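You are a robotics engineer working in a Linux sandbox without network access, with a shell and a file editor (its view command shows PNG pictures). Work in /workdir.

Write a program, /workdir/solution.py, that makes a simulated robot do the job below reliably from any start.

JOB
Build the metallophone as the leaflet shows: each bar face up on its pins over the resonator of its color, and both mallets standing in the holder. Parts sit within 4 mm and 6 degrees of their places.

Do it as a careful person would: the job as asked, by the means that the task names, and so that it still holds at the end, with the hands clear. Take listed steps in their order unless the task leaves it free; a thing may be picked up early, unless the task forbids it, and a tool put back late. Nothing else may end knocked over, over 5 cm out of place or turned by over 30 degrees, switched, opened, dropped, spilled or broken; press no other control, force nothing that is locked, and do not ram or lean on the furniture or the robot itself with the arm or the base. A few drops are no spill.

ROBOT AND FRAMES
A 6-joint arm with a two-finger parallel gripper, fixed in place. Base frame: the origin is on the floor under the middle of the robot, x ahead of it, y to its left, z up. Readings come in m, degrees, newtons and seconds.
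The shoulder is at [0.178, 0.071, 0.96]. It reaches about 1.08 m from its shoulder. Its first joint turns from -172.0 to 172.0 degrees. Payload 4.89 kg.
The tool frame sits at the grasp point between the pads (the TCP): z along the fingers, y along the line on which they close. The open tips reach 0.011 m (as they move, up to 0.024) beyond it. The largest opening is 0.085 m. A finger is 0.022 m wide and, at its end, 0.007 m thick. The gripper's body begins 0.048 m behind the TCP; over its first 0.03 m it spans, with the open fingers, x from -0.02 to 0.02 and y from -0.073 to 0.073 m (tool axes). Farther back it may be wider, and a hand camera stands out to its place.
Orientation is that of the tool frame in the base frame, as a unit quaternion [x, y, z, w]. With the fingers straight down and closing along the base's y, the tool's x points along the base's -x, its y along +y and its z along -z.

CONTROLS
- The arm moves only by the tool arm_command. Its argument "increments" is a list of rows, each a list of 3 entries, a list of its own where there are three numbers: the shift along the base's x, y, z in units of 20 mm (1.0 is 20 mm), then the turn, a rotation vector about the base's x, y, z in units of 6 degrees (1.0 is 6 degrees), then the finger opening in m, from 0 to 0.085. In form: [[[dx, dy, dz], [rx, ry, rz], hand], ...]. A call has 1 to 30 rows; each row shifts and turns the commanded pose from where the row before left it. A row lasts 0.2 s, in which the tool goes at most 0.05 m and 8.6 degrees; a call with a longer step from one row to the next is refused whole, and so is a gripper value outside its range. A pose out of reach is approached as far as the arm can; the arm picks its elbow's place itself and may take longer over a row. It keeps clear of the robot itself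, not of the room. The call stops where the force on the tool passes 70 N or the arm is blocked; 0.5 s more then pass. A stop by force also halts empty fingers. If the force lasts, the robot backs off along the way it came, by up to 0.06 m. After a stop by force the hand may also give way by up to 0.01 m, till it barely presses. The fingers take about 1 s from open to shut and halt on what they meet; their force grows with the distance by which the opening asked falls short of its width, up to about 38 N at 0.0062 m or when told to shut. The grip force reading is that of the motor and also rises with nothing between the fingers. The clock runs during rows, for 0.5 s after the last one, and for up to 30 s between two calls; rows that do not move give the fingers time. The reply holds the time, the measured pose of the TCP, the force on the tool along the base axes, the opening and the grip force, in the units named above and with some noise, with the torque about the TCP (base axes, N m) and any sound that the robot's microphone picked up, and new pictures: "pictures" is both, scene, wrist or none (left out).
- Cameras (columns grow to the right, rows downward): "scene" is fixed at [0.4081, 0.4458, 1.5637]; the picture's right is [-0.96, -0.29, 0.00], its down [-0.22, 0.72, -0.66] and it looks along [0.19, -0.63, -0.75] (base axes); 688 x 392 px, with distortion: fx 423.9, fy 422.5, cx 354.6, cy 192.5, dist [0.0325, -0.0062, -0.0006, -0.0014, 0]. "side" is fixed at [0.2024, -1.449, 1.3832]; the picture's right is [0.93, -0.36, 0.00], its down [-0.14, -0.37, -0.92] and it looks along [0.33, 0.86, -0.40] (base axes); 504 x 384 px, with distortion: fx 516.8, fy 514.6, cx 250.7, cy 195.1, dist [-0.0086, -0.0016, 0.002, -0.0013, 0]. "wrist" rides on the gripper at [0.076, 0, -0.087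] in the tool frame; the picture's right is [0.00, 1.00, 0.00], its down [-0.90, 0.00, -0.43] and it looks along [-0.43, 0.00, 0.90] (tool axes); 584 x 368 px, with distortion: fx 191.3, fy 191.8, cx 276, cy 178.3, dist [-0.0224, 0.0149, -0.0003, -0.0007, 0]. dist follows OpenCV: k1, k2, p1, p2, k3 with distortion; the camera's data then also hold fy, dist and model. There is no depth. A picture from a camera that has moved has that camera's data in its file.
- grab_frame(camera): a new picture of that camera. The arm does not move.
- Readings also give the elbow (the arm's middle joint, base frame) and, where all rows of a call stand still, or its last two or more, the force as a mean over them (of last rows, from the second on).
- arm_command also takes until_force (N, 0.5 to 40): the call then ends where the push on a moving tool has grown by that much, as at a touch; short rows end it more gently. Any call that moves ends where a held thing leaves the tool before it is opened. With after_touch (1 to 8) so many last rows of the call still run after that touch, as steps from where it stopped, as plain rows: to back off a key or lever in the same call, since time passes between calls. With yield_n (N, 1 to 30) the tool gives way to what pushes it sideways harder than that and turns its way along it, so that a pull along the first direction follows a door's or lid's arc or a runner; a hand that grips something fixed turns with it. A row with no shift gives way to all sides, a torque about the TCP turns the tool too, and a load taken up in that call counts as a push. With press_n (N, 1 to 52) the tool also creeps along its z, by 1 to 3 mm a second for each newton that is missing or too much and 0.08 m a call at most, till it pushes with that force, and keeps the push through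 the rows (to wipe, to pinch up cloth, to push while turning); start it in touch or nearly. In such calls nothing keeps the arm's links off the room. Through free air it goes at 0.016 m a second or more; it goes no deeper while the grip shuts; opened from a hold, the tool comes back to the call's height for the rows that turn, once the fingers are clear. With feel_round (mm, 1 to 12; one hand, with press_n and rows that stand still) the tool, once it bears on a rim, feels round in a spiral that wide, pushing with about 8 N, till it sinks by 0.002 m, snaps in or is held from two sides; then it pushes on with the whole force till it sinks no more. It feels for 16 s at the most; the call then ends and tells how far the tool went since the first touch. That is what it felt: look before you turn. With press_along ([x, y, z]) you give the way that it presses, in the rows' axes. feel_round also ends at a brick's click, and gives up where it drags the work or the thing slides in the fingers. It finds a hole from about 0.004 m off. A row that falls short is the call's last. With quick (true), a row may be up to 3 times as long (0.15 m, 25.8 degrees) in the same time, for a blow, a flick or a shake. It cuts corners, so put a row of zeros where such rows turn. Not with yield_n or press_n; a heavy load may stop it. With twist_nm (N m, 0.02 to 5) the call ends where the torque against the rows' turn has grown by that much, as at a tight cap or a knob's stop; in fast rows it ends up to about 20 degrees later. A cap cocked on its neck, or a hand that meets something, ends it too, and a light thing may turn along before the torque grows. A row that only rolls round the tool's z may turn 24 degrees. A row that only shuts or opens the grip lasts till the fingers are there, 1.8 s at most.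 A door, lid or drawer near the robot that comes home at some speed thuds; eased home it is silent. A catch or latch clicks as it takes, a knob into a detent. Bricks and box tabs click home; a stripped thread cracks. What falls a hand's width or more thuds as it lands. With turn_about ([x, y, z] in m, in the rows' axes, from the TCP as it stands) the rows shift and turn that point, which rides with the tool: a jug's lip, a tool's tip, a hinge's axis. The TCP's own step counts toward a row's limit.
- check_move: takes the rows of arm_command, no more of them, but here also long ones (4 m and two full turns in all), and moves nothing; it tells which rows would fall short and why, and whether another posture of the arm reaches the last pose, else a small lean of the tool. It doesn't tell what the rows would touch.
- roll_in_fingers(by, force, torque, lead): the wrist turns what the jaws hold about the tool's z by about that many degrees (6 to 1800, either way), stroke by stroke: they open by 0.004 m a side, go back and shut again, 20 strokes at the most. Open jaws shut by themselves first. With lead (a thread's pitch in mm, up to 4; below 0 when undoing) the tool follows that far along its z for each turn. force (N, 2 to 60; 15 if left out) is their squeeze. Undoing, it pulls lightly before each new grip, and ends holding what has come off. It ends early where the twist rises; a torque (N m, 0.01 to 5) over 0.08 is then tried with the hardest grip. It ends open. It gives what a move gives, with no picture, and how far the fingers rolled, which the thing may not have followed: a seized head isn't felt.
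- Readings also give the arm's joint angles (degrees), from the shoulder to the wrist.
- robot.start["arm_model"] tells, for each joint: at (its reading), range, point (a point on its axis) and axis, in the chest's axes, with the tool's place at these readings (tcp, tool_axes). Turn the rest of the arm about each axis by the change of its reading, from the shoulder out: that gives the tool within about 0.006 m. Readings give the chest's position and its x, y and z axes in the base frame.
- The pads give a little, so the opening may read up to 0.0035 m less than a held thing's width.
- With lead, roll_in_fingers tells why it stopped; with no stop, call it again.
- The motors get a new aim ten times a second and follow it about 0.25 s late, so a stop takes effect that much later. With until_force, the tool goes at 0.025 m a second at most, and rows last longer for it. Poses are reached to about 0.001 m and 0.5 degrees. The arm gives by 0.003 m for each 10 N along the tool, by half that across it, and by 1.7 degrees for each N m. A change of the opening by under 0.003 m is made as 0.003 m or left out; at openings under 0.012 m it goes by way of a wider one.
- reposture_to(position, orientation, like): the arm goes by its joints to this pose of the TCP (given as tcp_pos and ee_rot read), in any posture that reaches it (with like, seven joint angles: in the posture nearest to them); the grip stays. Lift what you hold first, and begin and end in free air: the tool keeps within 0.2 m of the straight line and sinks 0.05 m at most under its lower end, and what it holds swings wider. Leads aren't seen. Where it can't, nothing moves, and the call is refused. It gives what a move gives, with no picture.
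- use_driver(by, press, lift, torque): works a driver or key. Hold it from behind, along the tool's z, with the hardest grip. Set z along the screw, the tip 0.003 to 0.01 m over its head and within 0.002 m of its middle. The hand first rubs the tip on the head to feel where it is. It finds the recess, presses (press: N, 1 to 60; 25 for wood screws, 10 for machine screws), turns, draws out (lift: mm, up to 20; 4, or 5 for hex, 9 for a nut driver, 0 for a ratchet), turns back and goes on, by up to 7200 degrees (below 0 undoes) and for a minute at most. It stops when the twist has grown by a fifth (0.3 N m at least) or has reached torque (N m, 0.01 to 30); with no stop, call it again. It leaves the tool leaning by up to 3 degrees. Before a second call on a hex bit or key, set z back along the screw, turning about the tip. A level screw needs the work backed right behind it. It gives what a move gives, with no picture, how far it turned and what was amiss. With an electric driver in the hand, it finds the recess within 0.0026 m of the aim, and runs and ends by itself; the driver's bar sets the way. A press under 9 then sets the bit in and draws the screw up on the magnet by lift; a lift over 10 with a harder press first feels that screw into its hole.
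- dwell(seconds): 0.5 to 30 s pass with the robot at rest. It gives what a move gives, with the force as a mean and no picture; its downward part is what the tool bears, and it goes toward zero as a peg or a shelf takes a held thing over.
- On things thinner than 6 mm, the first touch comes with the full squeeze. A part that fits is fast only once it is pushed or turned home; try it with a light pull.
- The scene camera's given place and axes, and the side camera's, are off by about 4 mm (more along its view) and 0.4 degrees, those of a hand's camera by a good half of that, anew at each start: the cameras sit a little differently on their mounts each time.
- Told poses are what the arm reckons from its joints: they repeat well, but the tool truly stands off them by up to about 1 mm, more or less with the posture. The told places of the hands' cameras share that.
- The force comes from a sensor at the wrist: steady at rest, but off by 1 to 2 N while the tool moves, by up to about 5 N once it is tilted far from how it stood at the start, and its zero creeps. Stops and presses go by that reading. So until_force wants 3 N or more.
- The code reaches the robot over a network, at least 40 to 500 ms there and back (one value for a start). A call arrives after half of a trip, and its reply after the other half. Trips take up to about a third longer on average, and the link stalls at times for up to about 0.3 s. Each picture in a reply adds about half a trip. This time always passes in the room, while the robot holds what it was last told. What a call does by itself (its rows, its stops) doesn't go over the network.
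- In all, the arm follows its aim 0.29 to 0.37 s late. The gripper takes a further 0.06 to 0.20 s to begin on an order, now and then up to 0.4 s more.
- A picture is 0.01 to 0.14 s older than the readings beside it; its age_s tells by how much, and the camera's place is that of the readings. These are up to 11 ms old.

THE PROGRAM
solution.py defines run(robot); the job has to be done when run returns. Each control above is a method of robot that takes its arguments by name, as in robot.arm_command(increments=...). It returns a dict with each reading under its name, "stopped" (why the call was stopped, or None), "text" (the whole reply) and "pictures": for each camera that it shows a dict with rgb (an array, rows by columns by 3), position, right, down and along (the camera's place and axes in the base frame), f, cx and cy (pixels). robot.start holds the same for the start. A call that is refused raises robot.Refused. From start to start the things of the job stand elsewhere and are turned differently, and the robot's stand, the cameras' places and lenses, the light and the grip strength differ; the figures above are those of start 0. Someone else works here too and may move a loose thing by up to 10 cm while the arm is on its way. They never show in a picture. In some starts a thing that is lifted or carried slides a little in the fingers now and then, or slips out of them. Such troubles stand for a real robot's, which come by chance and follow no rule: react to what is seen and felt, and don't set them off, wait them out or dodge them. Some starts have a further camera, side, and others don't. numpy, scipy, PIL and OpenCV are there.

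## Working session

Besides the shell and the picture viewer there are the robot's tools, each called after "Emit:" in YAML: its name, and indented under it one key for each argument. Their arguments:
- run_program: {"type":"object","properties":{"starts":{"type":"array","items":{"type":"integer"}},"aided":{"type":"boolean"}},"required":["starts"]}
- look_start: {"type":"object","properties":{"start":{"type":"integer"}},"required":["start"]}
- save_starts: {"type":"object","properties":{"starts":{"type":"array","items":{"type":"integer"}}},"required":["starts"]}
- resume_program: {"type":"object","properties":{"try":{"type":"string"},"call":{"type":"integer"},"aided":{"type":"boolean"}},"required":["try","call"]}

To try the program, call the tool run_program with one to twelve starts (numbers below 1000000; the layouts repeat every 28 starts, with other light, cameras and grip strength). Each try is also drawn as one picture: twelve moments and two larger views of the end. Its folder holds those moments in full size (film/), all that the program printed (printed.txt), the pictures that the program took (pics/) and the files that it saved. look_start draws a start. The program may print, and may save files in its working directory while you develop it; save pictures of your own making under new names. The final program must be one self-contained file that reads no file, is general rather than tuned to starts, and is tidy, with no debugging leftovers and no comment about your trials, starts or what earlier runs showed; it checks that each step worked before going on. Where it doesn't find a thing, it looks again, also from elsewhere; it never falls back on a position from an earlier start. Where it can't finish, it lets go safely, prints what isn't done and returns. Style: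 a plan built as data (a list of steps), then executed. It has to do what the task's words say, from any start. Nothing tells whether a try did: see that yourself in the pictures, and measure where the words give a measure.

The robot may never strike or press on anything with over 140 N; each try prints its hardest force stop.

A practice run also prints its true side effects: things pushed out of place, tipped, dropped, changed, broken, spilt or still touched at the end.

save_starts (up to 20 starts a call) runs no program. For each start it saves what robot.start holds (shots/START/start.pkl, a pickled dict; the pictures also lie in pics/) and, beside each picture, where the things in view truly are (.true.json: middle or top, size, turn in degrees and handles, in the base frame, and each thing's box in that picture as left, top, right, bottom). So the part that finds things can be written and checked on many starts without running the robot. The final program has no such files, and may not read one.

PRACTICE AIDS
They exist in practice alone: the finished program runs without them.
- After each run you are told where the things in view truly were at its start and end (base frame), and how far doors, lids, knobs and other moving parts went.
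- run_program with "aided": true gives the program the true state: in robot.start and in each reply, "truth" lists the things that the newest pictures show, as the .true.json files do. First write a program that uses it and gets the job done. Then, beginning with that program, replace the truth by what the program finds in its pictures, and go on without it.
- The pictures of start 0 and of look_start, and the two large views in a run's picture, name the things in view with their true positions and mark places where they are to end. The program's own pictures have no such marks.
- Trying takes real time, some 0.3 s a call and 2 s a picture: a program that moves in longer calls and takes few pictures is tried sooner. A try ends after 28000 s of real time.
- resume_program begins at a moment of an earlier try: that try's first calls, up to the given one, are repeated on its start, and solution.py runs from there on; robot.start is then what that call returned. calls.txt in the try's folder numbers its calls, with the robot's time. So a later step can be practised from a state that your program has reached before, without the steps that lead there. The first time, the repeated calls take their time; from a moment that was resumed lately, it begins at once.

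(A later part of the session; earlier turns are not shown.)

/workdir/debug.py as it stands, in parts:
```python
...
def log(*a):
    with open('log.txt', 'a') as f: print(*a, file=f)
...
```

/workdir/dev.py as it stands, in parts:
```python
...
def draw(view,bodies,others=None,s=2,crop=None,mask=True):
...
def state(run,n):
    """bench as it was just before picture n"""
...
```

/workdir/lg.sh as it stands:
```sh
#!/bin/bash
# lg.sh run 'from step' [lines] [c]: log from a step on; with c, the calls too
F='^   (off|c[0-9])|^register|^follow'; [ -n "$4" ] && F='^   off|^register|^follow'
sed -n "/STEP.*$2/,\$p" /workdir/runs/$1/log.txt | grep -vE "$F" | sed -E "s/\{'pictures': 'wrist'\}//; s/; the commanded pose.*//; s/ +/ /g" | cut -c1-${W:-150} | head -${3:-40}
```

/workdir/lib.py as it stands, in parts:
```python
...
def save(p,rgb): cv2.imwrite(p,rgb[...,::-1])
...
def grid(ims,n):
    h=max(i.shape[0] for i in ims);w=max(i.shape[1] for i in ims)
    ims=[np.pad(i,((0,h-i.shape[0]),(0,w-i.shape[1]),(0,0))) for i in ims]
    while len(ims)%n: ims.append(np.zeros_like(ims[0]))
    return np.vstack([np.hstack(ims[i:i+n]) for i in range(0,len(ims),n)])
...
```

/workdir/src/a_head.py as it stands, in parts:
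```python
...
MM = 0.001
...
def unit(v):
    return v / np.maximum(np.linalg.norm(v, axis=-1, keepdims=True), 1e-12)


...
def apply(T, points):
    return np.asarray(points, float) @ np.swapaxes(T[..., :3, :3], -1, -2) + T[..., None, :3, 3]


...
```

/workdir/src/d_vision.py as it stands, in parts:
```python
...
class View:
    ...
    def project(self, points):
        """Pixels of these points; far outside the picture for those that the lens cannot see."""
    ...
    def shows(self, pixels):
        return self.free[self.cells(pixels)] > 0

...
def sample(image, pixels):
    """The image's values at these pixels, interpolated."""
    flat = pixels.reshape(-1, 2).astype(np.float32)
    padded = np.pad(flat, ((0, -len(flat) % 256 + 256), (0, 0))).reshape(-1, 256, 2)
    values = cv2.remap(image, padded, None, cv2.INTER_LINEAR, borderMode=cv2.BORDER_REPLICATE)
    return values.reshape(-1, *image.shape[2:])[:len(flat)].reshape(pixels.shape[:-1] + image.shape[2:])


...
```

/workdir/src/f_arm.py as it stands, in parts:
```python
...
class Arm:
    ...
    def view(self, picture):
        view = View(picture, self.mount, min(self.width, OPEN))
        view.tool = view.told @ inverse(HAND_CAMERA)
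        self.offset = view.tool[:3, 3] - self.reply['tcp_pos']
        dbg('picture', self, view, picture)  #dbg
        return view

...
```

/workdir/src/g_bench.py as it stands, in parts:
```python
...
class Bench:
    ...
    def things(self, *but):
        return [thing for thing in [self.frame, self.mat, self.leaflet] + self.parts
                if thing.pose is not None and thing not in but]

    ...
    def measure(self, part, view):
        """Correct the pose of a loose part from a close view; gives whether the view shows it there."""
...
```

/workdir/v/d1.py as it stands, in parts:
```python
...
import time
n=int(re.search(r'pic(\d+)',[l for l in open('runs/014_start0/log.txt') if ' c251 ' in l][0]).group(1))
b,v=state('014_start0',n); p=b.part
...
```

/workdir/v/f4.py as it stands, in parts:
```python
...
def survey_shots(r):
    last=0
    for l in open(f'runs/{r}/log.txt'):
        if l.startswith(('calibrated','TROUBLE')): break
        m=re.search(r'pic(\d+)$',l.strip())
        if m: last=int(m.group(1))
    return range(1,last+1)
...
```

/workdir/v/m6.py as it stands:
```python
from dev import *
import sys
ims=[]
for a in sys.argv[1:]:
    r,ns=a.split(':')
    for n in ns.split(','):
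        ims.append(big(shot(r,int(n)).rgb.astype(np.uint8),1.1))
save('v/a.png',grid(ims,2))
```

```bash
cd /workdir && W=170 ./lg.sh 015_start49 'far mallet' 90; ls runs/015_start49 | grep -v shot_ ; cat runs/015_start49/printed.txt
```

```text
STEP fit the far mallet
carry far mallet 5.95 1 0 False 0.005 [-20. 0. 113.53 0. 100. 0. ]
measure far mallet [0.72 0.85] [-0.28 -0.07 -0.93 -0.09 0.01 0. ]
watch [0.68 0.64 0.73 0.73 0.73 0.71] [ 1.77 0.68 6.2 0.14 -2.39 0.09] keys [[9.3, 0.1, 70.2]]
watch [0.81 0.72 0.69 0.73 0.75 0.74] [ 0.28 0. 0.09 -0. -0.05 0. ] keys [[-0.1, -0.4, 70.9]]
watch [0.81 0.72 0.75 0.72 0.74 0.75] [ 0.41 0.01 0.05 0.02 0.69 -0.04] keys [[-0.5, -0.4, 49.7]]
insert -4.1 aim [0. 0.] at [-0.5 -0.5] sight [ 0.9 0. -0.5] 41.9 1.5
insert -4.2 aim [-0.4 -0.1] at [-0.5 -0.3] sight [ 0.9 0. -0.5] 41.8 1.5
insert -4.2 aim [-0.5 -0.2] at [-1.2 -0.6] sight [ 0.9 0. -0.5] 41.8 1.5
insert -4.5 aim [6.7 0.2] at [4.9 0. ] sight [ 0.9 0. -0.5] 41.5 1.5
insert -4.5 aim [1.1 0.2] at [ 0.3 -0.3] sight [ 0.9 0. -0.5] 41.5 1.5
insert -5.5 aim [7.1 0.2] at [ 5.7 -0.1] sight [ 0.9 0. -0.5] 40.5 1.5
insert -6.2 aim [ 7.7 -0.1] at [6.5 0.1] sight [ 0.9 0. -0.5] 39.8 1.5
insert -6.5 aim [ 6.4 -0.1] at [ 6.7 -0.6] sight [ 0.9 0. -0.5] 39.5 1.5
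watch [0.8 0.71 0.75 0.77 0.72 0.77] [-0.22 0.15 -0.34 -0.11 1.51 0.08] keys [[-3.1, 0.3, 51.1]]
insert -6.8 aim [0. 0.] at [ 0.3 -0.6] sight [ 0.9 0. -0.5] 39.2 1.5
insert -6.7 aim [ 0.3 -0.3] at [ 1.6 -1.1] sight [ 0.9 0. -0.5] 39.3 1.5
insert -7.0 aim [ 0.9 -0.2] at [ 0.8 -1.4] sight [ 0.9 0. -0.5] 39.0 1.5
insert -7.4 aim [11.2 -0.2] at [12.7 -0.6] sight [ 0.9 0. -0.5] 38.6 1.5
insert -8.1 aim [11.1 0.1] at [12.8 -0.4] sight [ 0.9 0. -0.5] 37.9 1.5
insert -8.1 aim [14. 0.4] at [16.1 -0.3] sight [ 0.9 0. -0.5] 37.9 1.5
insert -8.5 aim [-0.2 0.2] at [ 2. -0.7] sight [ 0.9 0. -0.5] 37.5 1.5
insert -9.4 aim [2. 0.1] at [ 4.4 -0.3] sight [ 0.9 0. -0.5] 36.6 1.5
insert -10.0 aim [4.6 0. ] at [ 6.6 -0.7] sight [ 0.9 0. -0.5] 36.0 1.5
insert -10.7 aim [4.6 0. ] at [ 5.5 -0.8] sight [ 0.9 0. -0.5] 35.3 1.5
insert -13.0 aim [4.6 0. ] at [ 5.8 -0.7] sight [ 0.9 0. -0.5] 33.0 1.5
insert -13.2 aim [ 5. -1.3] at [ 6.6 -2.1] sight [ 0.9 0. -0.5] 32.8 1.5
insert -14.0 aim [ 5. -1.3] at [ 6.1 -1.4] sight [ 0.9 0. -0.5] 32.0 1.5
insert -14.3 aim [ 5. -1.3] at [ 6.1 -1.4] sight [ 0.9 0. -0.5] 31.7 1.5
insert -14.8 aim [ 5. -1.3] at [ 7.2 -1.8] sight [ 0.9 0. -0.5] 31.2 1.5
insert -15.3 aim [ 5. -1.3] at [ 6.8 -2. ] sight [ 0.9 0. -0.5] 30.7 1.5
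watch [0.56 0.5 0.7 0.69 0.72 0.59] [-3.33 0.03 -5.88 0.09 11.55 -0. ] keys [[-28.4, -0.5, 52.7]]
carry far mallet 3.33 0 1 False 0.0015 [-19.81 0. 106.62 0. 130. 0. ]
measure far mallet [0.77 0.78] [-0.36 -1.29 -0.45 -0.01 0.11 0. ]
watch [0.55 0.53 0.59 0.56 0.54 0.54] [ 4.84 0.6 12.29 0.09 -10.42 0.75] keys [[23.5, 8.3, 65.5]]
watch [0.66 0.59 0.65 0.65 0.57 0.6 ] [ 0.15 -0.07 0.13 -0.04 0.31 0.03] keys [[-1.2, -0.1, 69.9]]
watch [0.44 0.4 0.65 0.64 0.65 0.62] [ 2.35 0.23 6.62 -0.04 -10.36 0.27] keys [[21.6, 6.6, 50.9]]
watch [0.63 0.56 0.56 0.5 0.57 0.54] [ 0.25 0.11 0.08 0.04 0.82 -0.03] keys [[-2.5, 0.1, 70.9]]
watch [0.68 0.6 0.6 0.48 0.6 0.59] [ 0.15 -0.03 0.08 0.01 0.41 0. ] keys [[-1.5, -0.9, 50.8]]
insert -30.4 aim [0. 0.] at [ 1.7 -1. ] sight [ 0.6 0.2 -0.8] 15.6 1.5
verify far mallet 0.4 0.1 [ 0.02 -0.13 -0.03 -0.42 -0.22 -0. ] False
TROUBLE it does not sit in its place
verify far mallet 0.27 0.7 [ 0.59 -0.37 -0. 0.09 2.03 -0. ] False
find far mallet 0.16 [ 79.7 -99.6 7.8] 90.0
find far mallet 0.76 [ 65.4 -200.8 6.1] 89.4
TROUBLE no grip on it is in reach and clear of the other things
verify far mallet 0.25 0.3 [ 0.03 0.31 0.06 0.11 -0.51 -0. ] False
find far mallet 0.57 [ 62.2 -202.2 17.7] 90.0
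find far mallet 0.9 [ 65.7 -200.8 5.1] 90.0
TROUBLE no grip on it is in reach and clear of the other things
verify far mallet 0.23 0.3 [-0. 0.27 -0. -0.33 -0.25 -0. ] False
find far mallet 0.12 [ 93.9 -95.8 6.4] 90.8
find far mallet 0.13 [ 77.9 -97. 8.2] 89.1
find far mallet 0.13 [ 91.4 -99.8 11.3] 88.2
find far mallet 0.23 [ 62.7 -117.1 42.8] 87.9
find far mallet 0.91 [ 65.8 -200.3 4.9] 90.0
TROUBLE no grip on it is in reach and clear of the other things
verify far mallet 0.19 0.8 [-0.48 -0.45 0.5 -0.53 -0.32 0. ] False
find far mallet 0.35 [147.4 -49.9 4.8] 90.0
find far mallet 0.34 [149.9 -47.2 1.3] 90.0
find far mallet 0.34 [143.3 -46.6 1.2] 90.0
find far mallet 0.35 [142.2 -46.6 3.4] 90.0
find far mallet 0.86 [ 65.7 -200.5 4.9] 90.0
TROUBLE no grip on it is in reach and clear of the other things
verify far mallet 0.16 0.3 [-0.24 -0.06 0. -0.15 -0.33 0. ] False
find far mallet 0.0 False False
find far mallet 0.42 [139.4 -44.8 9.5] 87.9
find far mallet 0.36 [134.3 -43.4 17.9] 90.0
find far mallet 0.35 [134.8 -41. 18.9] 83.1
find far mallet 0.86 [ 65.7 -200.2 5.7] 90.0
TROUBLE no grip on it is in reach and clear of the other things
verify far mallet 0.17 0.2 [-0.11 0.21 0. -0.92 -0.74 0. ] False
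find far mallet 0.34 [145. -46.9 2.7] 90.1
find far mallet 0.34 [151.1 -48.3 -5. ] 90.0
find far mallet 0.27 [148.3 -40.5 1.1] 90.0
find far mallet 0.32 [148.9 -47.8 -0.9] 93.3
find far mallet 0.82 [ 65.8 -200.4 5.6] 90.0
TROUBLE no grip on it is in reach and clear of the other things
verify far mallet 0.16 0.2 [-0.1 0.12 0. -0.86 0.3 -0. ] False
find far mallet 0.31 [ 36.7 107. 26.9] 90.0
find far mallet 0.25 [ 147.5 -123.5 5.3] 90.0
find far mallet 0.14 [ 41. 117.1 16.9] 90.0
find far mallet 0.28 [ 144.9 -128.7 11.9] 90.0
find far mallet 0.89 [ 65.7 -200.3 5.1] 90.0
TROUBLE no grip on it is in reach and clear of the other things
verify far mallet 0.18 0.8 [-0.63 -0.31 0.33 -0.56 -0.27 0. ] False
find far mallet 0.3 [ 150.1 -119.2 -3.5] 90.0
find far mallet 0.27 [ 132.3 -131.1 21.1] 87.9
find far mallet 0.27 [ 142.8 -125.8 10.7] 90.0
find far mallet 0.29 [ 142.5 -127.3 6.9] 91.7
calls.txt
film
film.png
log.txt
pics
printed.txt
solution.py
Could not fit the far mallet: no grip on it is in reach and clear of the other things. Not done: fit the far mallet, fit the near mallet, inspect the instrument.
```

```bash
cd /workdir && for r in runs/01[2-5]_*; do echo "== $r"; awk '/^STEP/{s=$0} /left the tool|slipped/{print s; print p2; print p1; print $0} {if ($0 ~ /^   c[0-9]/){p2=p1;p1=$0}}' $r/log.txt | sed -E "s/; the commanded pose.*//; s/ +/ /g" | cut -c1-170 | grep -v '^$'; done
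```

```text
== runs/012_start3
== runs/013_start0
STEP fit the red resonator
 c27 t=91.0 n=13 p=[ 729.1 -563.7 842. ] f=[0.1, 0.5, 0.2] w=46.4 g=0.0 {'until_force': 5.0} 
 c28 t=92.8 n=2 p=[ 729. -563.9 842.1] f=[0.2, 0.3, 0.5] w=31.6 g=37.4 
 c29 t=94.8 n=17 p=[ 731. -506.5 942.5] f=[0.3, 0.2, 0.2] w=0.0 g=24.7 stopped in row 6: the held thing left the tool
STEP fit the red resonator
 c28 t=92.8 n=2 p=[ 729. -563.9 842.1] f=[0.2, 0.3, 0.5] w=31.6 g=37.4 
 c29 t=94.8 n=17 p=[ 731. -506.5 942.5] f=[0.3, 0.2, 0.2] w=0.0 g=24.7 stopped in row 6: the held thing left the tool
TROUBLE red resonator the arm stopped on its way (stopped in row 6: the held thing left the tool
== runs/013_start25
STEP fit the near pin rail
 c191 t=522.7 n=30 p=[ 633.3 -259.2 945.9] f=[0.4, 0.2, -0.4] w=4.0 g=27.8 
 c192 t=525.0 n=6 p=[ 638.6 -262.1 809.3] f=[0.7, 0.0, -0.1] w=4.0 g=27.9 
 c193 t=526.8 n=8 p=[ 639.1 -262.3 792.2] f=[0.6, 0.1, 1.1] w=0.0 g=25.9 {'until_force': 4} stopped in row 6: the held thing left the tool
STEP fit the D bar
 c234 t=631.8 n=13 p=[599.3 110.4 779.2] f=[-0.1, 0.5, 0.3] w=40.4 g=0.0 {'until_force': 5.0} 
 c235 t=633.9 n=2 p=[599.2 110.4 779.2] f=[0.0, 0.1, 0.5] w=26.0 g=32.1 
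 c236 t=635.7 n=17 p=[601.2 107.9 873.4] f=[0.2, 0.3, -0.3] w=0.0 g=23.3 stopped in row 5: the held thing left the tool
STEP fit the D bar
 c235 t=633.9 n=2 p=[599.2 110.4 779.2] f=[0.0, 0.1, 0.5] w=26.0 g=32.1 
 c236 t=635.7 n=17 p=[601.2 107.9 873.4] f=[0.2, 0.3, -0.3] w=0.0 g=23.3 stopped in row 5: the held thing left the tool
TROUBLE D bar the arm stopped on its way (stopped in row 5: the held thing left the tool
STEP fit the F bar
 c273 t=731.2 n=13 p=[654.6 109.8 779.4] f=[0.2, 0.1, 0.3] w=40.4 g=0.1 {'until_force': 5.0} 
 c274 t=733.2 n=2 p=[654.6 109.8 779.4] f=[0.3, 0.0, 0.7] w=26.0 g=31.9 
 c275 t=735.0 n=18 p=[654.7 110. 892.9] f=[0.1, 0.0, -0.6] w=0.0 g=24.1 stopped in row 5: the held thing left the tool
STEP fit the F bar
 c274 t=733.2 n=2 p=[654.6 109.8 779.4] f=[0.3, 0.0, 0.7] w=26.0 g=31.9 
 c275 t=735.0 n=18 p=[654.7 110. 892.9] f=[0.1, 0.0, -0.6] w=0.0 g=24.1 stopped in row 5: the held thing left the tool
TROUBLE F bar the arm stopped on its way (stopped in row 5: the held thing left the tool
STEP fit the F bar
 c288 t=769.0 n=13 p=[667.6 110.8 780.8] f=[-0.4, 0.4, 1.0] w=40.8 g=0.0 {'until_force': 5.0} stopped in row 13: the force on the tool changed by as much as was asked
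 c289 t=771.0 n=2 p=[667.7 110.8 781.3] f=[0.1, 0.7, 1.7] w=26.0 g=31.7 
 c290 t=773.0 n=19 p=[668.7 107.4 894.6] f=[-0.2, 0.8, 0.2] w=0.0 g=20.5 stopped in row 6: the held thing left the tool
STEP fit the F bar
 c289 t=771.0 n=2 p=[667.7 110.8 781.3] f=[0.1, 0.7, 1.7] w=26.0 g=31.7 
 c290 t=773.0 n=19 p=[668.7 107.4 894.6] f=[-0.2, 0.8, 0.2] w=0.0 g=20.5 stopped in row 6: the held thing left the tool
TROUBLE F bar the arm stopped on its way (stopped in row 6: the held thing left the tool
STEP fit the F bar
 c303 t=807.0 n=13 p=[671.6 128.7 782.4] f=[-0.4, 1.2, 1.8] w=33.6 g=0.2 {'until_force': 5.0} 
 c304 t=809.1 n=2 p=[671.3 128.1 782.1] f=[0.1, -0.4, 2.9] w=26.0 g=31.7 
 c305 t=810.9 n=19 p=[671.1 128.5 894.8] f=[0.3, 0.5, -0.3] w=0.0 g=24.3 stopped in row 5: the held thing left the tool
STEP fit the F bar
 c304 t=809.1 n=2 p=[671.3 128.1 782.1] f=[0.1, -0.4, 2.9] w=26.0 g=31.7 
 c305 t=810.9 n=19 p=[671.1 128.5 894.8] f=[0.3, 0.5, -0.3] w=0.0 g=24.3 stopped in row 5: the held thing left the tool
TROUBLE F bar the arm stopped on its way (stopped in row 5: the held thing left the tool
== runs/013_start3
== runs/013_start9
== runs/014_start0
STEP fit the G bar
 c236 t=591.5 n=12 p=[ 550.9 -598.7 779.3] f=[0.3, 0.6, 1.2] w=40.0 g=0.1 {'until_force': 5.0} 
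 c237 t=593.3 n=2 p=[ 550.9 -598.7 779.3] f=[0.2, 0.9, 1.4] w=26.0 g=37.7 
 c238 t=595.3 n=17 p=[ 583.9 -544.2 878. ] f=[-0.2, 0.6, 0.0] w=0.0 g=28.8 stopped in row 7: the held thing left the tool
STEP fit the G bar
 c237 t=593.3 n=2 p=[ 550.9 -598.7 779.3] f=[0.2, 0.9, 1.4] w=26.0 g=37.7 
 c238 t=595.3 n=17 p=[ 583.9 -544.2 878. ] f=[-0.2, 0.6, 0.0] w=0.0 g=28.8 stopped in row 7: the held thing left the tool
TROUBLE the arm stopped on its way (stopped in row 7: the held thing left the tool
== runs/014_start10
== runs/014_start13
STEP fit the near pin rail
 c144 t=344.4 n=12 p=[ 660.8 -169.5 775.4] f=[0.1, -0.1, 0.3] w=29.9 g=0.0 {'until_force': 5.0} 
 c145 t=346.2 n=2 p=[ 660.7 -169.5 775.4] f=[0.0, 0.0, 0.2] w=16.1 g=42.9 
 c146 t=347.8 n=9 p=[ 686.5 -166.5 877.4] f=[0.6, 0.1, -0.4] w=0.0 g=34.7 stopped in row 5: the held thing left the tool
STEP fit the near pin rail
 c145 t=346.2 n=2 p=[ 660.7 -169.5 775.4] f=[0.0, 0.0, 0.2] w=16.1 g=42.9 
 c146 t=347.8 n=9 p=[ 686.5 -166.5 877.4] f=[0.6, 0.1, -0.4] w=0.0 g=34.7 stopped in row 5: the held thing left the tool
TROUBLE the arm stopped on its way (stopped in row 5: the held thing left the tool
== runs/014_start19
== runs/014_start22
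== runs/014_start25
STEP fit the orange resonator
 c39 t=132.8 n=12 p=[ 716.5 -573.4 833.4] f=[-0.4, -0.4, 0.3] w=46.4 g=0.1 {'until_force': 5.0} 
 c40 t=134.7 n=2 p=[ 716.7 -573.4 834.2] f=[-0.1, 0.2, 2.7] w=31.6 g=31.7 
 c41 t=136.7 n=18 p=[ 718.4 -559.7 934.3] f=[0.1, -0.1, 0.0] w=0.0 g=23.9 stopped in row 5: the held thing left the tool
STEP fit the orange resonator
 c40 t=134.7 n=2 p=[ 716.7 -573.4 834.2] f=[-0.1, 0.2, 2.7] w=31.6 g=31.7 
 c41 t=136.7 n=18 p=[ 718.4 -559.7 934.3] f=[0.1, -0.1, 0.0] w=0.0 g=23.9 stopped in row 5: the held thing left the tool
TROUBLE the arm stopped on its way (stopped in row 5: the held thing left the tool
== runs/014_start3
== runs/014_start9
== runs/015_start0
STEP fit the E bar
 c204 t=493.6 n=12 p=[830.8 62.4 780. ] f=[0.5, 0.6, 1.1] w=40.0 g=0.0 {'until_force': 5.0} 
 c205 t=495.2 n=2 p=[830.7 62.4 780. ] f=[-0.1, 0.5, 0.9] w=26.0 g=37.8 
 c206 t=498.6 n=18 p=[780.4 -94.7 902.5] f=[-0.3, 0.7, 0.3] w=0.0 g=29.0 stopped in row 14: the held thing left the tool
STEP fit the E bar
 c205 t=495.2 n=2 p=[830.7 62.4 780. ] f=[-0.1, 0.5, 0.9] w=26.0 g=37.8 
 c206 t=498.6 n=18 p=[780.4 -94.7 902.5] f=[-0.3, 0.7, 0.3] w=0.0 g=29.0 stopped in row 14: the held thing left the tool
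TROUBLE the arm stopped on its way (stopped in row 14: the held thing left the tool
== runs/015_start47
STEP fit the purple resonator
 c115 t=292.9 n=13 p=[ 827.8 -472.7 807.1] f=[0.2, 0.6, 0.3] w=46.0 g=0.0 {'until_force': 5.0} 
 c116 t=294.4 n=2 p=[ 827.8 -472.6 807.1] f=[0.4, 0.7, 0.3] w=31.2 g=20.8 
 c117 t=296.4 n=14 p=[ 833.8 -389.3 907.8] f=[0.2, 0.1, -0.2] w=0.0 g=15.6 stopped in row 7: the held thing left the tool
STEP fit the purple resonator
 c116 t=294.4 n=2 p=[ 827.8 -472.6 807.1] f=[0.4, 0.7, 0.3] w=31.2 g=20.8 
 c117 t=296.4 n=14 p=[ 833.8 -389.3 907.8] f=[0.2, 0.1, -0.2] w=0.0 g=15.6 stopped in row 7: the held thing left the tool
TROUBLE the arm stopped on its way (stopped in row 7: the held thing left the tool
STEP fit the G bar
 c236 t=544.0 n=12 p=[ 613.1 -474.3 769.7] f=[-0.5, 0.2, 0.4] w=40.3 g=0.1 {'until_force': 5.0} 
 c237 t=545.6 n=2 p=[ 613. -474.3 769.8] f=[-0.7, 0.1, 0.2] w=26.8 g=21.4 
 c238 t=550.0 n=21 p=[ 712.2 -213.8 871.2] f=[0.3, 0.0, 0.9] w=0.0 g=15.4 stopped in row 20: the held thing left the tool
STEP fit the G bar
 c237 t=545.6 n=2 p=[ 613. -474.3 769.8] f=[-0.7, 0.1, 0.2] w=26.8 g=21.4 
 c238 t=550.0 n=21 p=[ 712.2 -213.8 871.2] f=[0.3, 0.0, 0.9] w=0.0 g=15.4 stopped in row 20: the held thing left the tool
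TROUBLE the arm stopped on its way (stopped in row 20: the held thing left the tool
== runs/015_start49
STEP fit the orange resonator
 c42 t=133.2 n=12 p=[ 660.5 -349.2 832.4] f=[-0.7, -0.4, 0.7] w=45.6 g=0.0 {'until_force': 5.0} 
 c43 t=134.7 n=2 p=[ 660.5 -349.2 832.6] f=[-0.8, -0.5, 0.9] w=31.9 g=22.1 
 c44 t=136.4 n=15 p=[ 676.8 -309.2 932. ] f=[-0.6, -0.4, -0.3] w=0.0 g=17.7 stopped in row 6: the held thing left the tool
STEP fit the orange resonator
 c43 t=134.7 n=2 p=[ 660.5 -349.2 832.6] f=[-0.8, -0.5, 0.9] w=31.9 g=22.1 
 c44 t=136.4 n=15 p=[ 676.8 -309.2 932. ] f=[-0.6, -0.4, -0.3] w=0.0 g=17.7 stopped in row 6: the held thing left the tool
TROUBLE the arm stopped on its way (stopped in row 6: the held thing left the tool
STEP fit the D bar
 c189 t=445.1 n=12 p=[600.6 209.5 778.9] f=[-0.6, -0.1, 0.0] w=40.3 g=0.1 {'until_force': 5.0} 
 c190 t=446.6 n=2 p=[600.6 209.5 779. ] f=[-0.5, 0.3, 0.0] w=26.0 g=21.4 
 c191 t=448.0 n=18 p=[600.6 209.3 881.6] f=[-0.2, -1.3, -0.2] w=0.0 g=15.7 stopped in row 4: the held thing left the tool
STEP fit the D bar
 c190 t=446.6 n=2 p=[600.6 209.5 779. ] f=[-0.5, 0.3, 0.0] w=26.0 g=21.4 
 c191 t=448.0 n=18 p=[600.6 209.3 881.6] f=[-0.2, -1.3, -0.2] w=0.0 g=15.7 stopped in row 4: the held thing left the tool
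TROUBLE the arm stopped on its way (stopped in row 4: the held thing left the tool
STEP fit the A bar
 c253 t=582.1 n=12 p=[824.6 208.1 780.1] f=[-0.7, 0.0, -0.1] w=40.3 g=0.0 {'until_force': 5.0} 
 c254 t=583.6 n=2 p=[824.5 208.2 780.4] f=[-1.2, -0.3, 0.3] w=26.0 g=22.1 
 c255 t=585.1 n=18 p=[825. 207.8 893.5] f=[-0.6, -0.5, 0.2] w=0.0 g=15.8 stopped in row 5: the held thing left the tool
STEP fit the A bar
 c254 t=583.6 n=2 p=[824.5 208.2 780.4] f=[-1.2, -0.3, 0.3] w=26.0 g=22.1 
 c255 t=585.1 n=18 p=[825. 207.8 893.5] f=[-0.6, -0.5, 0.2] w=0.0 g=15.8 stopped in row 5: the held thing left the tool
TROUBLE the arm stopped on its way (stopped in row 5: the held thing left the tool
== runs/015_start57
STEP fit the blue resonator
 c78 t=235.2 n=13 p=[ 666.4 -682.2 811.7] f=[1.2, -0.8, 0.3] w=46.4 g=0.0 {'until_force': 5.0} 
 c79 t=236.9 n=2 p=[ 666.3 -682.3 812. ] f=[1.1, -0.8, 0.9] w=31.6 g=22.8 
 c80 t=239.4 n=17 p=[ 691.9 -551.2 912.2] f=[0.6, -0.9, 0.0] w=0.0 g=16.4 stopped in row 9: the held thing left the tool
STEP fit the blue resonator
 c79 t=236.9 n=2 p=[ 666.3 -682.3 812. ] f=[1.1, -0.8, 0.9] w=31.6 g=22.8 
 c80 t=239.4 n=17 p=[ 691.9 -551.2 912.2] f=[0.6, -0.9, 0.0] w=0.0 g=16.4 stopped in row 9: the held thing left the tool
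TROUBLE the arm stopped on its way (stopped in row 9: the held thing left the tool
STEP fit the near mallet
 c543 t=1534.1 n=14 p=[654.2 0.7 777.4] f=[-2.0, -0.7, 2.0] w=20.8 g=0.0 {'until_force': 5.0} 
 c544 t=1535.9 n=2 p=[654.3 1. 777.4] f=[-2.1, 0.1, 2.1] w=8.0 g=22.9 
 c545 t=1537.1 n=25 p=[654. 0.9 840.7] f=[-2.3, -0.4, 2.0] w=0.0 g=18.6 stopped in row 3: the held thing left the tool
STEP fit the near mallet
 c544 t=1535.9 n=2 p=[654.3 1. 777.4] f=[-2.1, 0.1, 2.1] w=8.0 g=22.9 
 c545 t=1537.1 n=25 p=[654. 0.9 840.7] f=[-2.3, -0.4, 2.0] w=0.0 g=18.6 stopped in row 3: the held thing left the tool
TROUBLE the arm stopped on its way (stopped in row 3: the held thing left the tool
```

```bash
cd /workdir && for r in 015_start57 015_start49; do echo == $r; sed -n '/STEP fit the far mallet/,$p' runs/$r/log.txt | grep -E 'pic[0-9]|^watch|^carry|^verify|^STEP' | sed -E 's/^ +c([0-9]+).*(pic[0-9]+)/c\1 \2/' | cut -c1-40 | head -42 | tr '\n' '|'; echo; done
```

```text
== 015_start57
STEP fit the far mallet|carry far mallet 7.29 1 0 True 0.005 [-1|c269 pic92|carry far mallet 3.54 0 0 False 0.0015 [|c277 pic93|c281 pic94|watch [0.7  0.64 0.67 0.72 0.74 0.67] [ |c283 pic95|watch [0.79 0.7  0.72 0.73 0.71 0.72] [-|c285 pic96|watch [0.79 0.71 0.67 0.68 0.73 0.69] [-|c291 pic97|verify far mallet 0.69 0.9 [ 0.05 -0.35 |STEP fit the near mallet|carry near mallet 7.27 2 0 False 0.005 [|c293 pic98|c297 pic99|watch [0.58 0.55 0.6  0.69 0.61 0.66] [-|c299 pic100|watch [0.75 0.67 0.67 0.68 0.66 0.68] [-|c301 pic101|watch [0.77 0.69 0.66 0.64 0.69 0.7 ] [ |c312 pic102|watch [0.78 0.69 0.7  0.71 0.71 0.71] [-|c331 pic103|watch [0.71 0.63 0.62 0.67 0.65 0.64] [-|c355 pic104|verify near mallet 0.47 0.2 [ 0.09 -0.18|c359 pic105|c361 pic106|c363 pic107|c366 pic108|verify near mallet 0.4 0.5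 [ 0.05 -0.46 |c370 pic109|c372 pic110|c374 pic111|c377 pic112|verify near mallet 0.4 1.3 [ 0.38  1.23 |c381 pic113|c383 pic114|c385 pic115|c388 pic116|
== 015_start49
STEP fit the far mallet|carry far mallet 5.95 1 0 False 0.005 [-|c304 pic104|c308 pic105|watch [0.68 0.64 0.73 0.73 0.73 0.71] [ |c310 pic106|watch [0.81 0.72 0.69 0.73 0.75 0.74] [ |c312 pic107|watch [0.81 0.72 0.75 0.72 0.74 0.75] [ |c323 pic108|watch [0.8  0.71 0.75 0.77 0.72 0.77] [-|c342 pic109|watch [0.56 0.5  0.7  0.69 0.72 0.59] [-|carry far mallet 3.33 0 1 False 0.0015 [|c348 pic110|c352 pic111|watch [0.55 0.53 0.59 0.56 0.54 0.54] [ |c354 pic112|watch [0.66 0.59 0.65 0.65 0.57 0.6 ] [ |c356 pic113|watch [0.44 0.4  0.65 0.64 0.65 0.62] [ |c358 pic114|watch [0.63 0.56 0.56 0.5  0.57 0.54] [ |c360 pic115|watch [0.68 0.6  0.6  0.48 0.6  0.59] [ |c364 pic116|verify far mallet 0.4 0.1 [ 0.02 -0.13 -|c368 pic117|c370 pic118|c372 pic119|verify far mallet 0.27 0.7 [ 0.59 -0.37 |c376 pic120|c378 pic121|c380 pic122|verify far mallet 0.25 0.3 [ 0.03  0.31 |c384 pic123|c386 pic124|c388 pic125|verify far mallet 0.23 0.3 [-0.    0.27 |c390 pic126|c392 pic127|c394 pic128|
```

```bash
cd /workdir && export OMP_NUM_THREADS=1 && cat > v/m7.py <<'E'
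from dev import *
import sys
ims=[]
for a in sys.argv[1:]:
    r,ns=a.split(':')
    for n in ns.split(','):
        b,v=state(r,int(n))
        im=draw(v,[b.part] if b.in_hand is not None else [],b.things(),s=2,crop=(150,0,410,368),mask=False)
        ims.append(im)
save('v/a.png',grid(ims,4))
E
python v/m7.py 015_start57:94,99 015_start49:105,111
```

```text
(no output)
```

View /workdir/v/a.png

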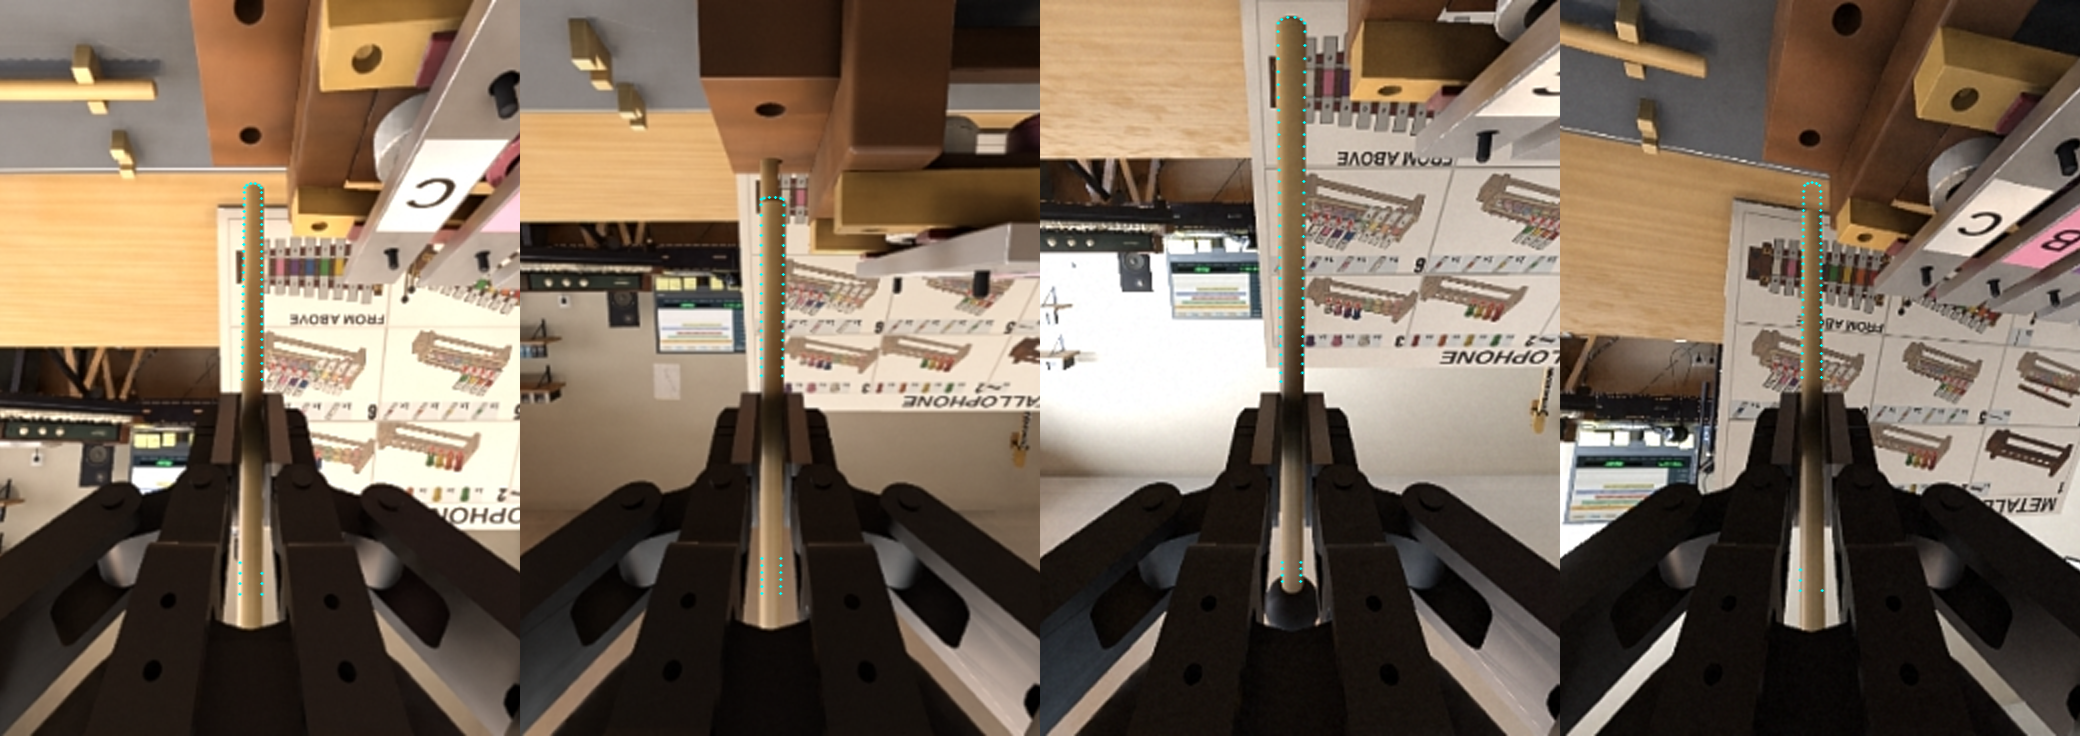

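```bash
cd /workdir && for r in 015_start0 015_start47; do echo == $r; grep -n -A400 'left the tool' runs/$r/log.txt | awk '/TROUBLE/{t++} {print}' | grep -E 'pic[0-9]|TROUBLE|STEP' | sed -E 's/.*c([0-9]+) t=.*(pic[0-9]+)/c\1 \2/' | cut -c1-50 | tr '\n' '|' | cut -c1-1500; echo; done; cat lib.py | head -60
```

```text
== 015_start0
492:TROUBLE the arm stopped on its way (stopped in|c210 pic67|c212 pic68|c214 pic69|c216 pic70|c218 pic71|c220 pic72|c222 pic73|c224 pic74|c226 pic75|c228 pic76|c230 pic77|c233 pic78|c235 pic79|c237 pic80|563-TROUBLE it was not found|c241 pic81|c243 pic82|c245 pic83|c247 pic84|c249 pic85|c251 pic86|c253 pic87|c255 pic88|c257 pic89|c259 pic90|c262 pic91|c264 pic92|c266 pic93|631-TROUBLE it was not found|c270 pic94|c272 pic95|c274 pic96|650-TROUBLE no grip on it is in reach and clear of|c278 pic97|c280 pic98|c282 pic99|c284 pic100|c286 pic101|c288 pic102|c290 pic103|c292 pic104|c294 pic105|c296 pic106|c299 pic107|c301 pic108|c303 pic109|718-TROUBLE it was not found|c307 pic110|c309 pic111|c311 pic112|c313 pic113|c315 pic114|c317 pic115|c319 pic116|c321 pic117|c323 pic118|c325 pic119|c328 pic120|c330 pic121|c332 pic122|786-TROUBLE it was not found|c336 pic123|c338 pic124|c340 pic125|c342 pic126|c344 pic127|c346 pic128|c348 pic129|c350 pic130|c352 pic131|c354 pic132|c357 pic133|c359 pic134|c361 pic135|854-TROUBLE it was not found|c365 pic136|c367 pic137|c369 pic138|c371 pic139|c373 pic140|c375 pic141|c377 pic142|c379 pic143|c381 pic144|

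== 015_start47
284:TROUBLE the arm stopped on its way (stopped in|c121 pic37|c123 pic38|c125 pic39|c127 pic40|c131 pic41|c133 pic42|c137 pic43|327-STEP fit the pink resonator|c139 pic44|c143 pic45|c145 pic46|c149 pic47|355-STEP fit the white resonator|c151 pic48|c155 pic49|c157 pic50|c161 pic51|383-STEP fit the far pin rail|c163 pic52|c167 pic53|c169 pic54|c173 pic55|411-STEP fit the near pin rail|c175 pic56|c179 pic57|c181 pic58|c185 pic59|439-STEP fit the low C bar|c187 pic60|c191 pic61|c193 pic62|c197 pic63|467-STEP fit the D bar|c199 pic64|c203 pic65|c205 pic66|c209 pic67|495-STEP fit the E bar|c211 pic68|c215 pic69|c217 pic70|c221 pic71|523-STEP fit the F bar|c223 pic72|c227 pic73|c229 pic74|c233 pic75|551-STEP fit the G bar|c235 pic76|561:TROUBLE the arm stopped on its way (stopped in|c242 pic77|c244 pic78|c246 pic79|c248 pic80|c250 pic81|c252 pic82|c254 pic83|c256 pic84|c258 pic85|c260 pic86|c262 pic87|c264 pic88|c267 pic89|c269 pic90|632-TROUBLE it was not found|c273 pic91|c275 pic92|c277 pic93|c279 pic94|c281 pic95|c283 pic96|c285 pic97|c287 pic98|c289 pic99|c291 pic100|c293 pic101|c295 pic102|c298 pic103|c300 pic104|703-TROUBLE it was not found|c304 pic105|c306 pic106|c308 pic107|c310 pic108|c312 pic109|c314 pic110|c316 pic111|c318 pic112|c320 pic113|c322 pic114|c324 pic115|c326 pic116|c329 pic117|c331 pic118|774-TROUBLE it was not found|c335 pic119|c337 pic120|c339 pic121|c341 pic122|c343 pic123|c345 pic124|c347 pic125|c349 pic126|c351 pic127|c353 pic128|c355 pic129|c357 pic130|c

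import json,pickle,numpy as np,cv2
def load(s): return pickle.load(open(f'shots/{s}/start.pkl','rb'))
def truth(s):
    d={}
    import os
    for c in ['scene','wrist','side']:
        p=f'shots/{s}/pics/000_{c}.true.json'
        if not os.path.exists(p): continue
        for t in json.load(open(p))['things']:
            d[(t['name'],tuple(t['centre']))]=t
    return [t for k,t in sorted(d.items())]
def origin(s):
    T=truth(s)
    nom={'a tone bar':(0.774,0.06),'b tone bar':(0.662,0.06),'d tone bar':(0.55,0.06),'e tone bar':(0.83,0.06),'f tone bar':(0.606,0.06),'low c tone bar':(0.718,0.06)}
    return np.median([np.array(t['centre'][:2])-nom[t['name']] for t in T if t['name'] in nom],axis=0)
def project(c,P):
    P=np.asarray(P,float); d=P-np.asarray(c['position'])
    z=d@np.asarray(c['along']); x=d@np.asarray(c['right'])/z; y=d@np.asarray(c['down'])/z
    k1,k2,p1,p2,k3=c.get('dist',[0]*5); r2=x*x+y*y; g=1+k1*r2+k2*r2*r2+k3*r2**3
    xd=x*g+2*p1*x*y+p2*(r2+2*x*x); yd=y*g+p1*(r2+2*y*y)+2*p2*x*y
    return np.stack([c['f']*xd+c['cx'],c.get('fy',c['f'])*yd+c['cy']],-1)
def ortho(c,x0,x1,y0,y1,z,res):
    # up = +x, left = +y
    xs=np.arange(x1,x0,-res); ys=np.arange(y1,y0,-res)
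    X,Y=np.meshgrid(xs,ys,indexing='ij')
    uv=project(c,np.stack([X,Y,np.full_like(X,z)],-1)).astype(np.float32)
    return cv2.remap(c['rgb'],uv[...,0],uv[...,1],cv2.INTER_CUBIC)
def save(p,rgb): cv2.imwrite(p,rgb[...,::-1])
import glob
def S(n,run='004_start0'): return pickle.load(open(glob.glob(f'runs/{run}/shot_*_{n}.pkl')[0],'rb'))
def big(im,s): return cv2.resize(im,None,fx=s,fy=s,interpolation=cv2.INTER_CUBIC)
def grid(ims,n):
    h=max(i.shape[0] for i in ims);w=max(i.shape[1] for i in ims)
    ims=[np.pad(i,((0,h-i.shape[0]),(0,w-i.shape[1]),(0,0))) for i in ims]
    while len(ims)%n: ims.append(np.zeros_like(ims[0]))
    return np.vstack([np.hstack(ims[i:i+n]) for i in range(0,len(ims),n)])
def ray(c,uv):
    K=np.array([[c['f'],0,c['cx']],[0,c.get('fy',c['f']),c['cy']],[0,0,1]])
    n=cv2.undistortPointsIter(np.array([[uv]],float),K,np.array(c['dist'],float),None,None,(3,50,1e-9))[0,0]
    d=n[0]*np.array(c['right'])+n[1]*np.array(c['down'])+np.array(c['along']); return d/np.linalg.norm(d)
def tri(obs):
    A=np.zeros((3,3));b=np.zeros(3)
    for c,uv in obs:
        d=ray(c,uv);M=np.eye(3)-np.outer(d,d);A+=M;b+=M@c['position']
    P=np.linalg.solve(A,b); return P,[float(np.linalg.norm(project(c,P)-uv).round(1)) for c,uv in obs]
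def onz(c,uv,z):
    d=ray(c,uv); return c['position']+d*(z-c['position'][2])/d[2]
```

```bash
cd /workdir && export OMP_NUM_THREADS=1 && python v/m6.py 015_start0:67,69 015_start47:77,78
```

```text
(no output)
```

View /workdir/v/a.png

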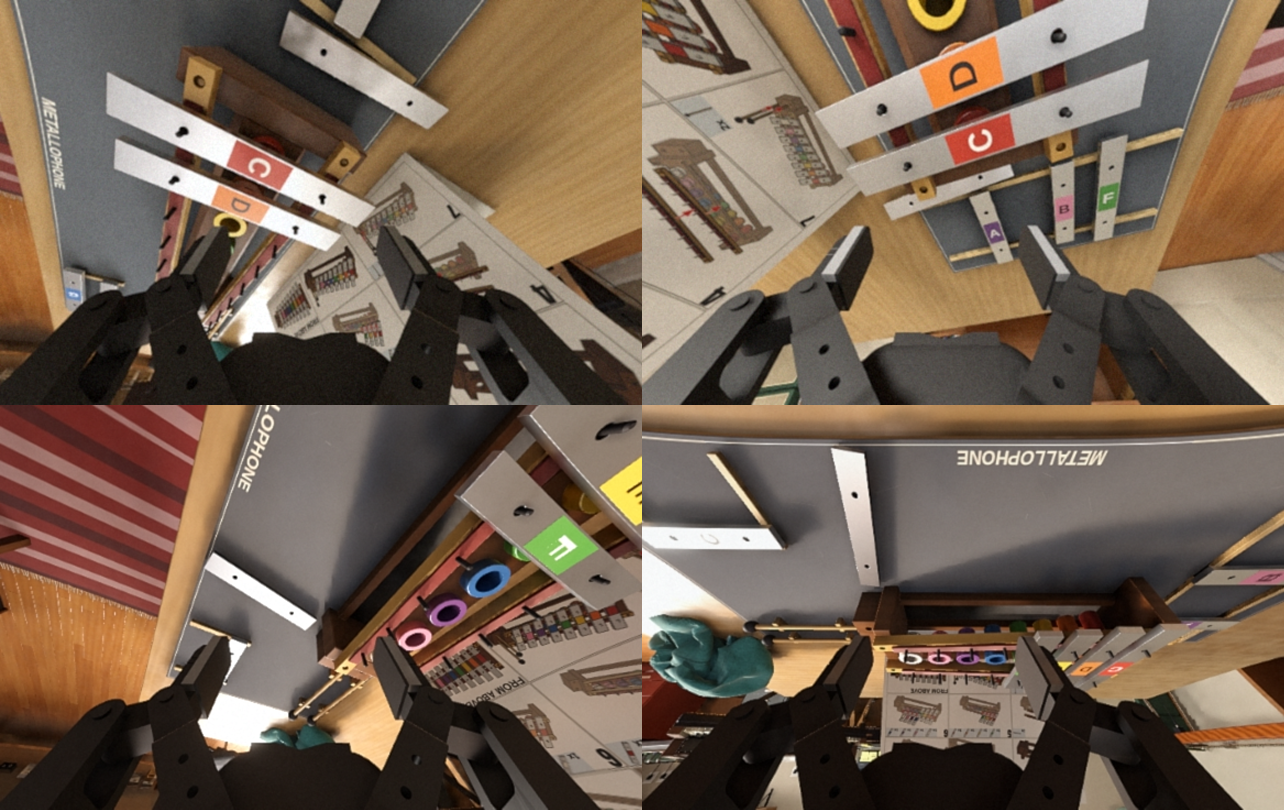

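```bash
cd /workdir && export OMP_NUM_THREADS=1 && cat > v/l1.py <<'E'
from dev import *
def corr(bar,view):
    glyph = np.zeros((90, 90), np.uint8)
    cv2.putText(glyph, bar.letter, (10, 75), cv2.FONT_HERSHEY_SIMPLEX, 2.5, 255, 10)
    left, top, width, height = cv2.boundingRect(glyph)
    glyph = np.pad(cv2.resize(glyph[top:top + height, left:left + width], (27, 31)), ((5, 5), (7, 7)))
    glyph = cv2.GaussianBlur(np.float32(glyph), (0, 0), 1.5).ravel(); glyph=unit(glyph-glyph.mean())
    out=[]
    for dx in (0,34):
        points = apply(bar.pose, MM * np.array(list(product(np.linspace(10, -10, 41)+dx,np.linspace(10, -10, 41), [0]))))
        pixels=view.project(points); patch = sample(view.rgb, pixels).mean(1)
        out.append((np.abs(np.array([glyph, glyph[::-1]]) @ unit(patch - patch.mean())).max().round(2), patch.std().round(0), patch.mean().round(0), view.shows(pixels).mean().round(2)))
    return out
for r in sorted(glob.glob('runs/01[45]_*')):
    r=r[5:]; L=open(f'runs/{r}/log.txt').read().split('\n'); row=[]
    for i,l in enumerate(L):
        if l.startswith('measure') and ' bar ' in l:
            n=int(re.findall(r'pic(\d+)',' '.join(L[i-3:i]))[-1])
            b,v=state(r,n); b.measure(b.part,v); c=corr(b.part,v)
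            row.append(f"{b.part.name[:-4]}:{c[0][0]:.2f}/{c[1][0]:.2f}"+(f"({c[0][1]:.0f},{c[0][2]:.0f})" if 'high' in b.part.name or c[0][0]<.5 else '')+('' if c[0][3]==1 else f'v{c[0][3]}'))
    print(r,' '.join(row))
E
python v/l1.py
```

```text
014_start0 low C:0.96/0.09 D:0.97/0.10 E:0.92/0.13 F:0.80/0.12 G:0.93/0.11 G:0.93/0.10 G:0.94/0.10 G:0.93/0.09 G:0.93/0.11 G:0.91/0.09 G:0.93/0.09 G:0.93/0.08 G:0.94/0.10 G:0.92/0.10 G:0.95/0.11 G:0.80/0.10 G:0.83/0.05
014_start10 low C:0.97/0.16 D:0.96/0.05 E:0.93/0.20 F:0.80/0.10 G:0.92/0.11 A:0.92/0.17 B:0.96/0.14 high C:0.93/0.11(41,168)
014_start13 low C:0.97/0.08 D:0.97/0.16 E:0.93/0.23 E:0.90/0.38 E:0.90/0.09 F:0.80/0.15 G:0.90/0.09 A:0.92/0.17 B:0.96/0.15 high C:0.95/0.12(48,208)
014_start19 
014_start22 low C:0.93/0.09 D:0.93/0.04 E:0.88/0.06 F:0.75/0.15 G:0.90/0.05 A:0.88/0.15 B:0.91/0.15 high C:0.94/0.11(53,214)
014_start25 low C:0.96/0.09 D:0.96/0.10 E:0.89/0.12 F:0.78/0.03 G:0.88/0.10 A:0.91/0.16 B:0.95/0.15 high C:0.94/0.09(54,221)
014_start3 low C:0.97/0.09 D:0.97/0.06 E:0.92/0.18 F:0.82/0.17 G:0.85/0.11 A:0.94/0.17 B:0.96/0.16 high C:0.94/0.15(35,186)
014_start9 low C:0.96/0.24 D:0.96/0.11 E:0.89/0.17 F:0.78/0.07 G:0.93/0.12 A:0.91/0.16 B:0.95/0.16 high C:0.94/0.13(53,208)
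015_start0 low C:0.97/0.02 D:0.96/0.10 E:0.92/0.15
015_start47 low C:0.96/0.13 D:0.95/0.28 E:0.91/0.25 F:0.79/0.28 G:0.93/0.05
015_start49 low C:0.95/0.22 D:0.94/0.12 D:0.95/0.14 E:0.88/0.13 F:0.78/0.11 G:0.93/0.11 A:0.89/0.16 A:0.91/0.17 B:0.94/0.14 high C:0.92/0.12(50,173)
015_start57 low C:0.96/0.06 D:0.96/0.25 E:0.91/0.19 F:0.79/0.08 G:0.93/0.16 A:0.90/0.17 B:0.95/0.15 high C:0.93/0.15(49,206)
```

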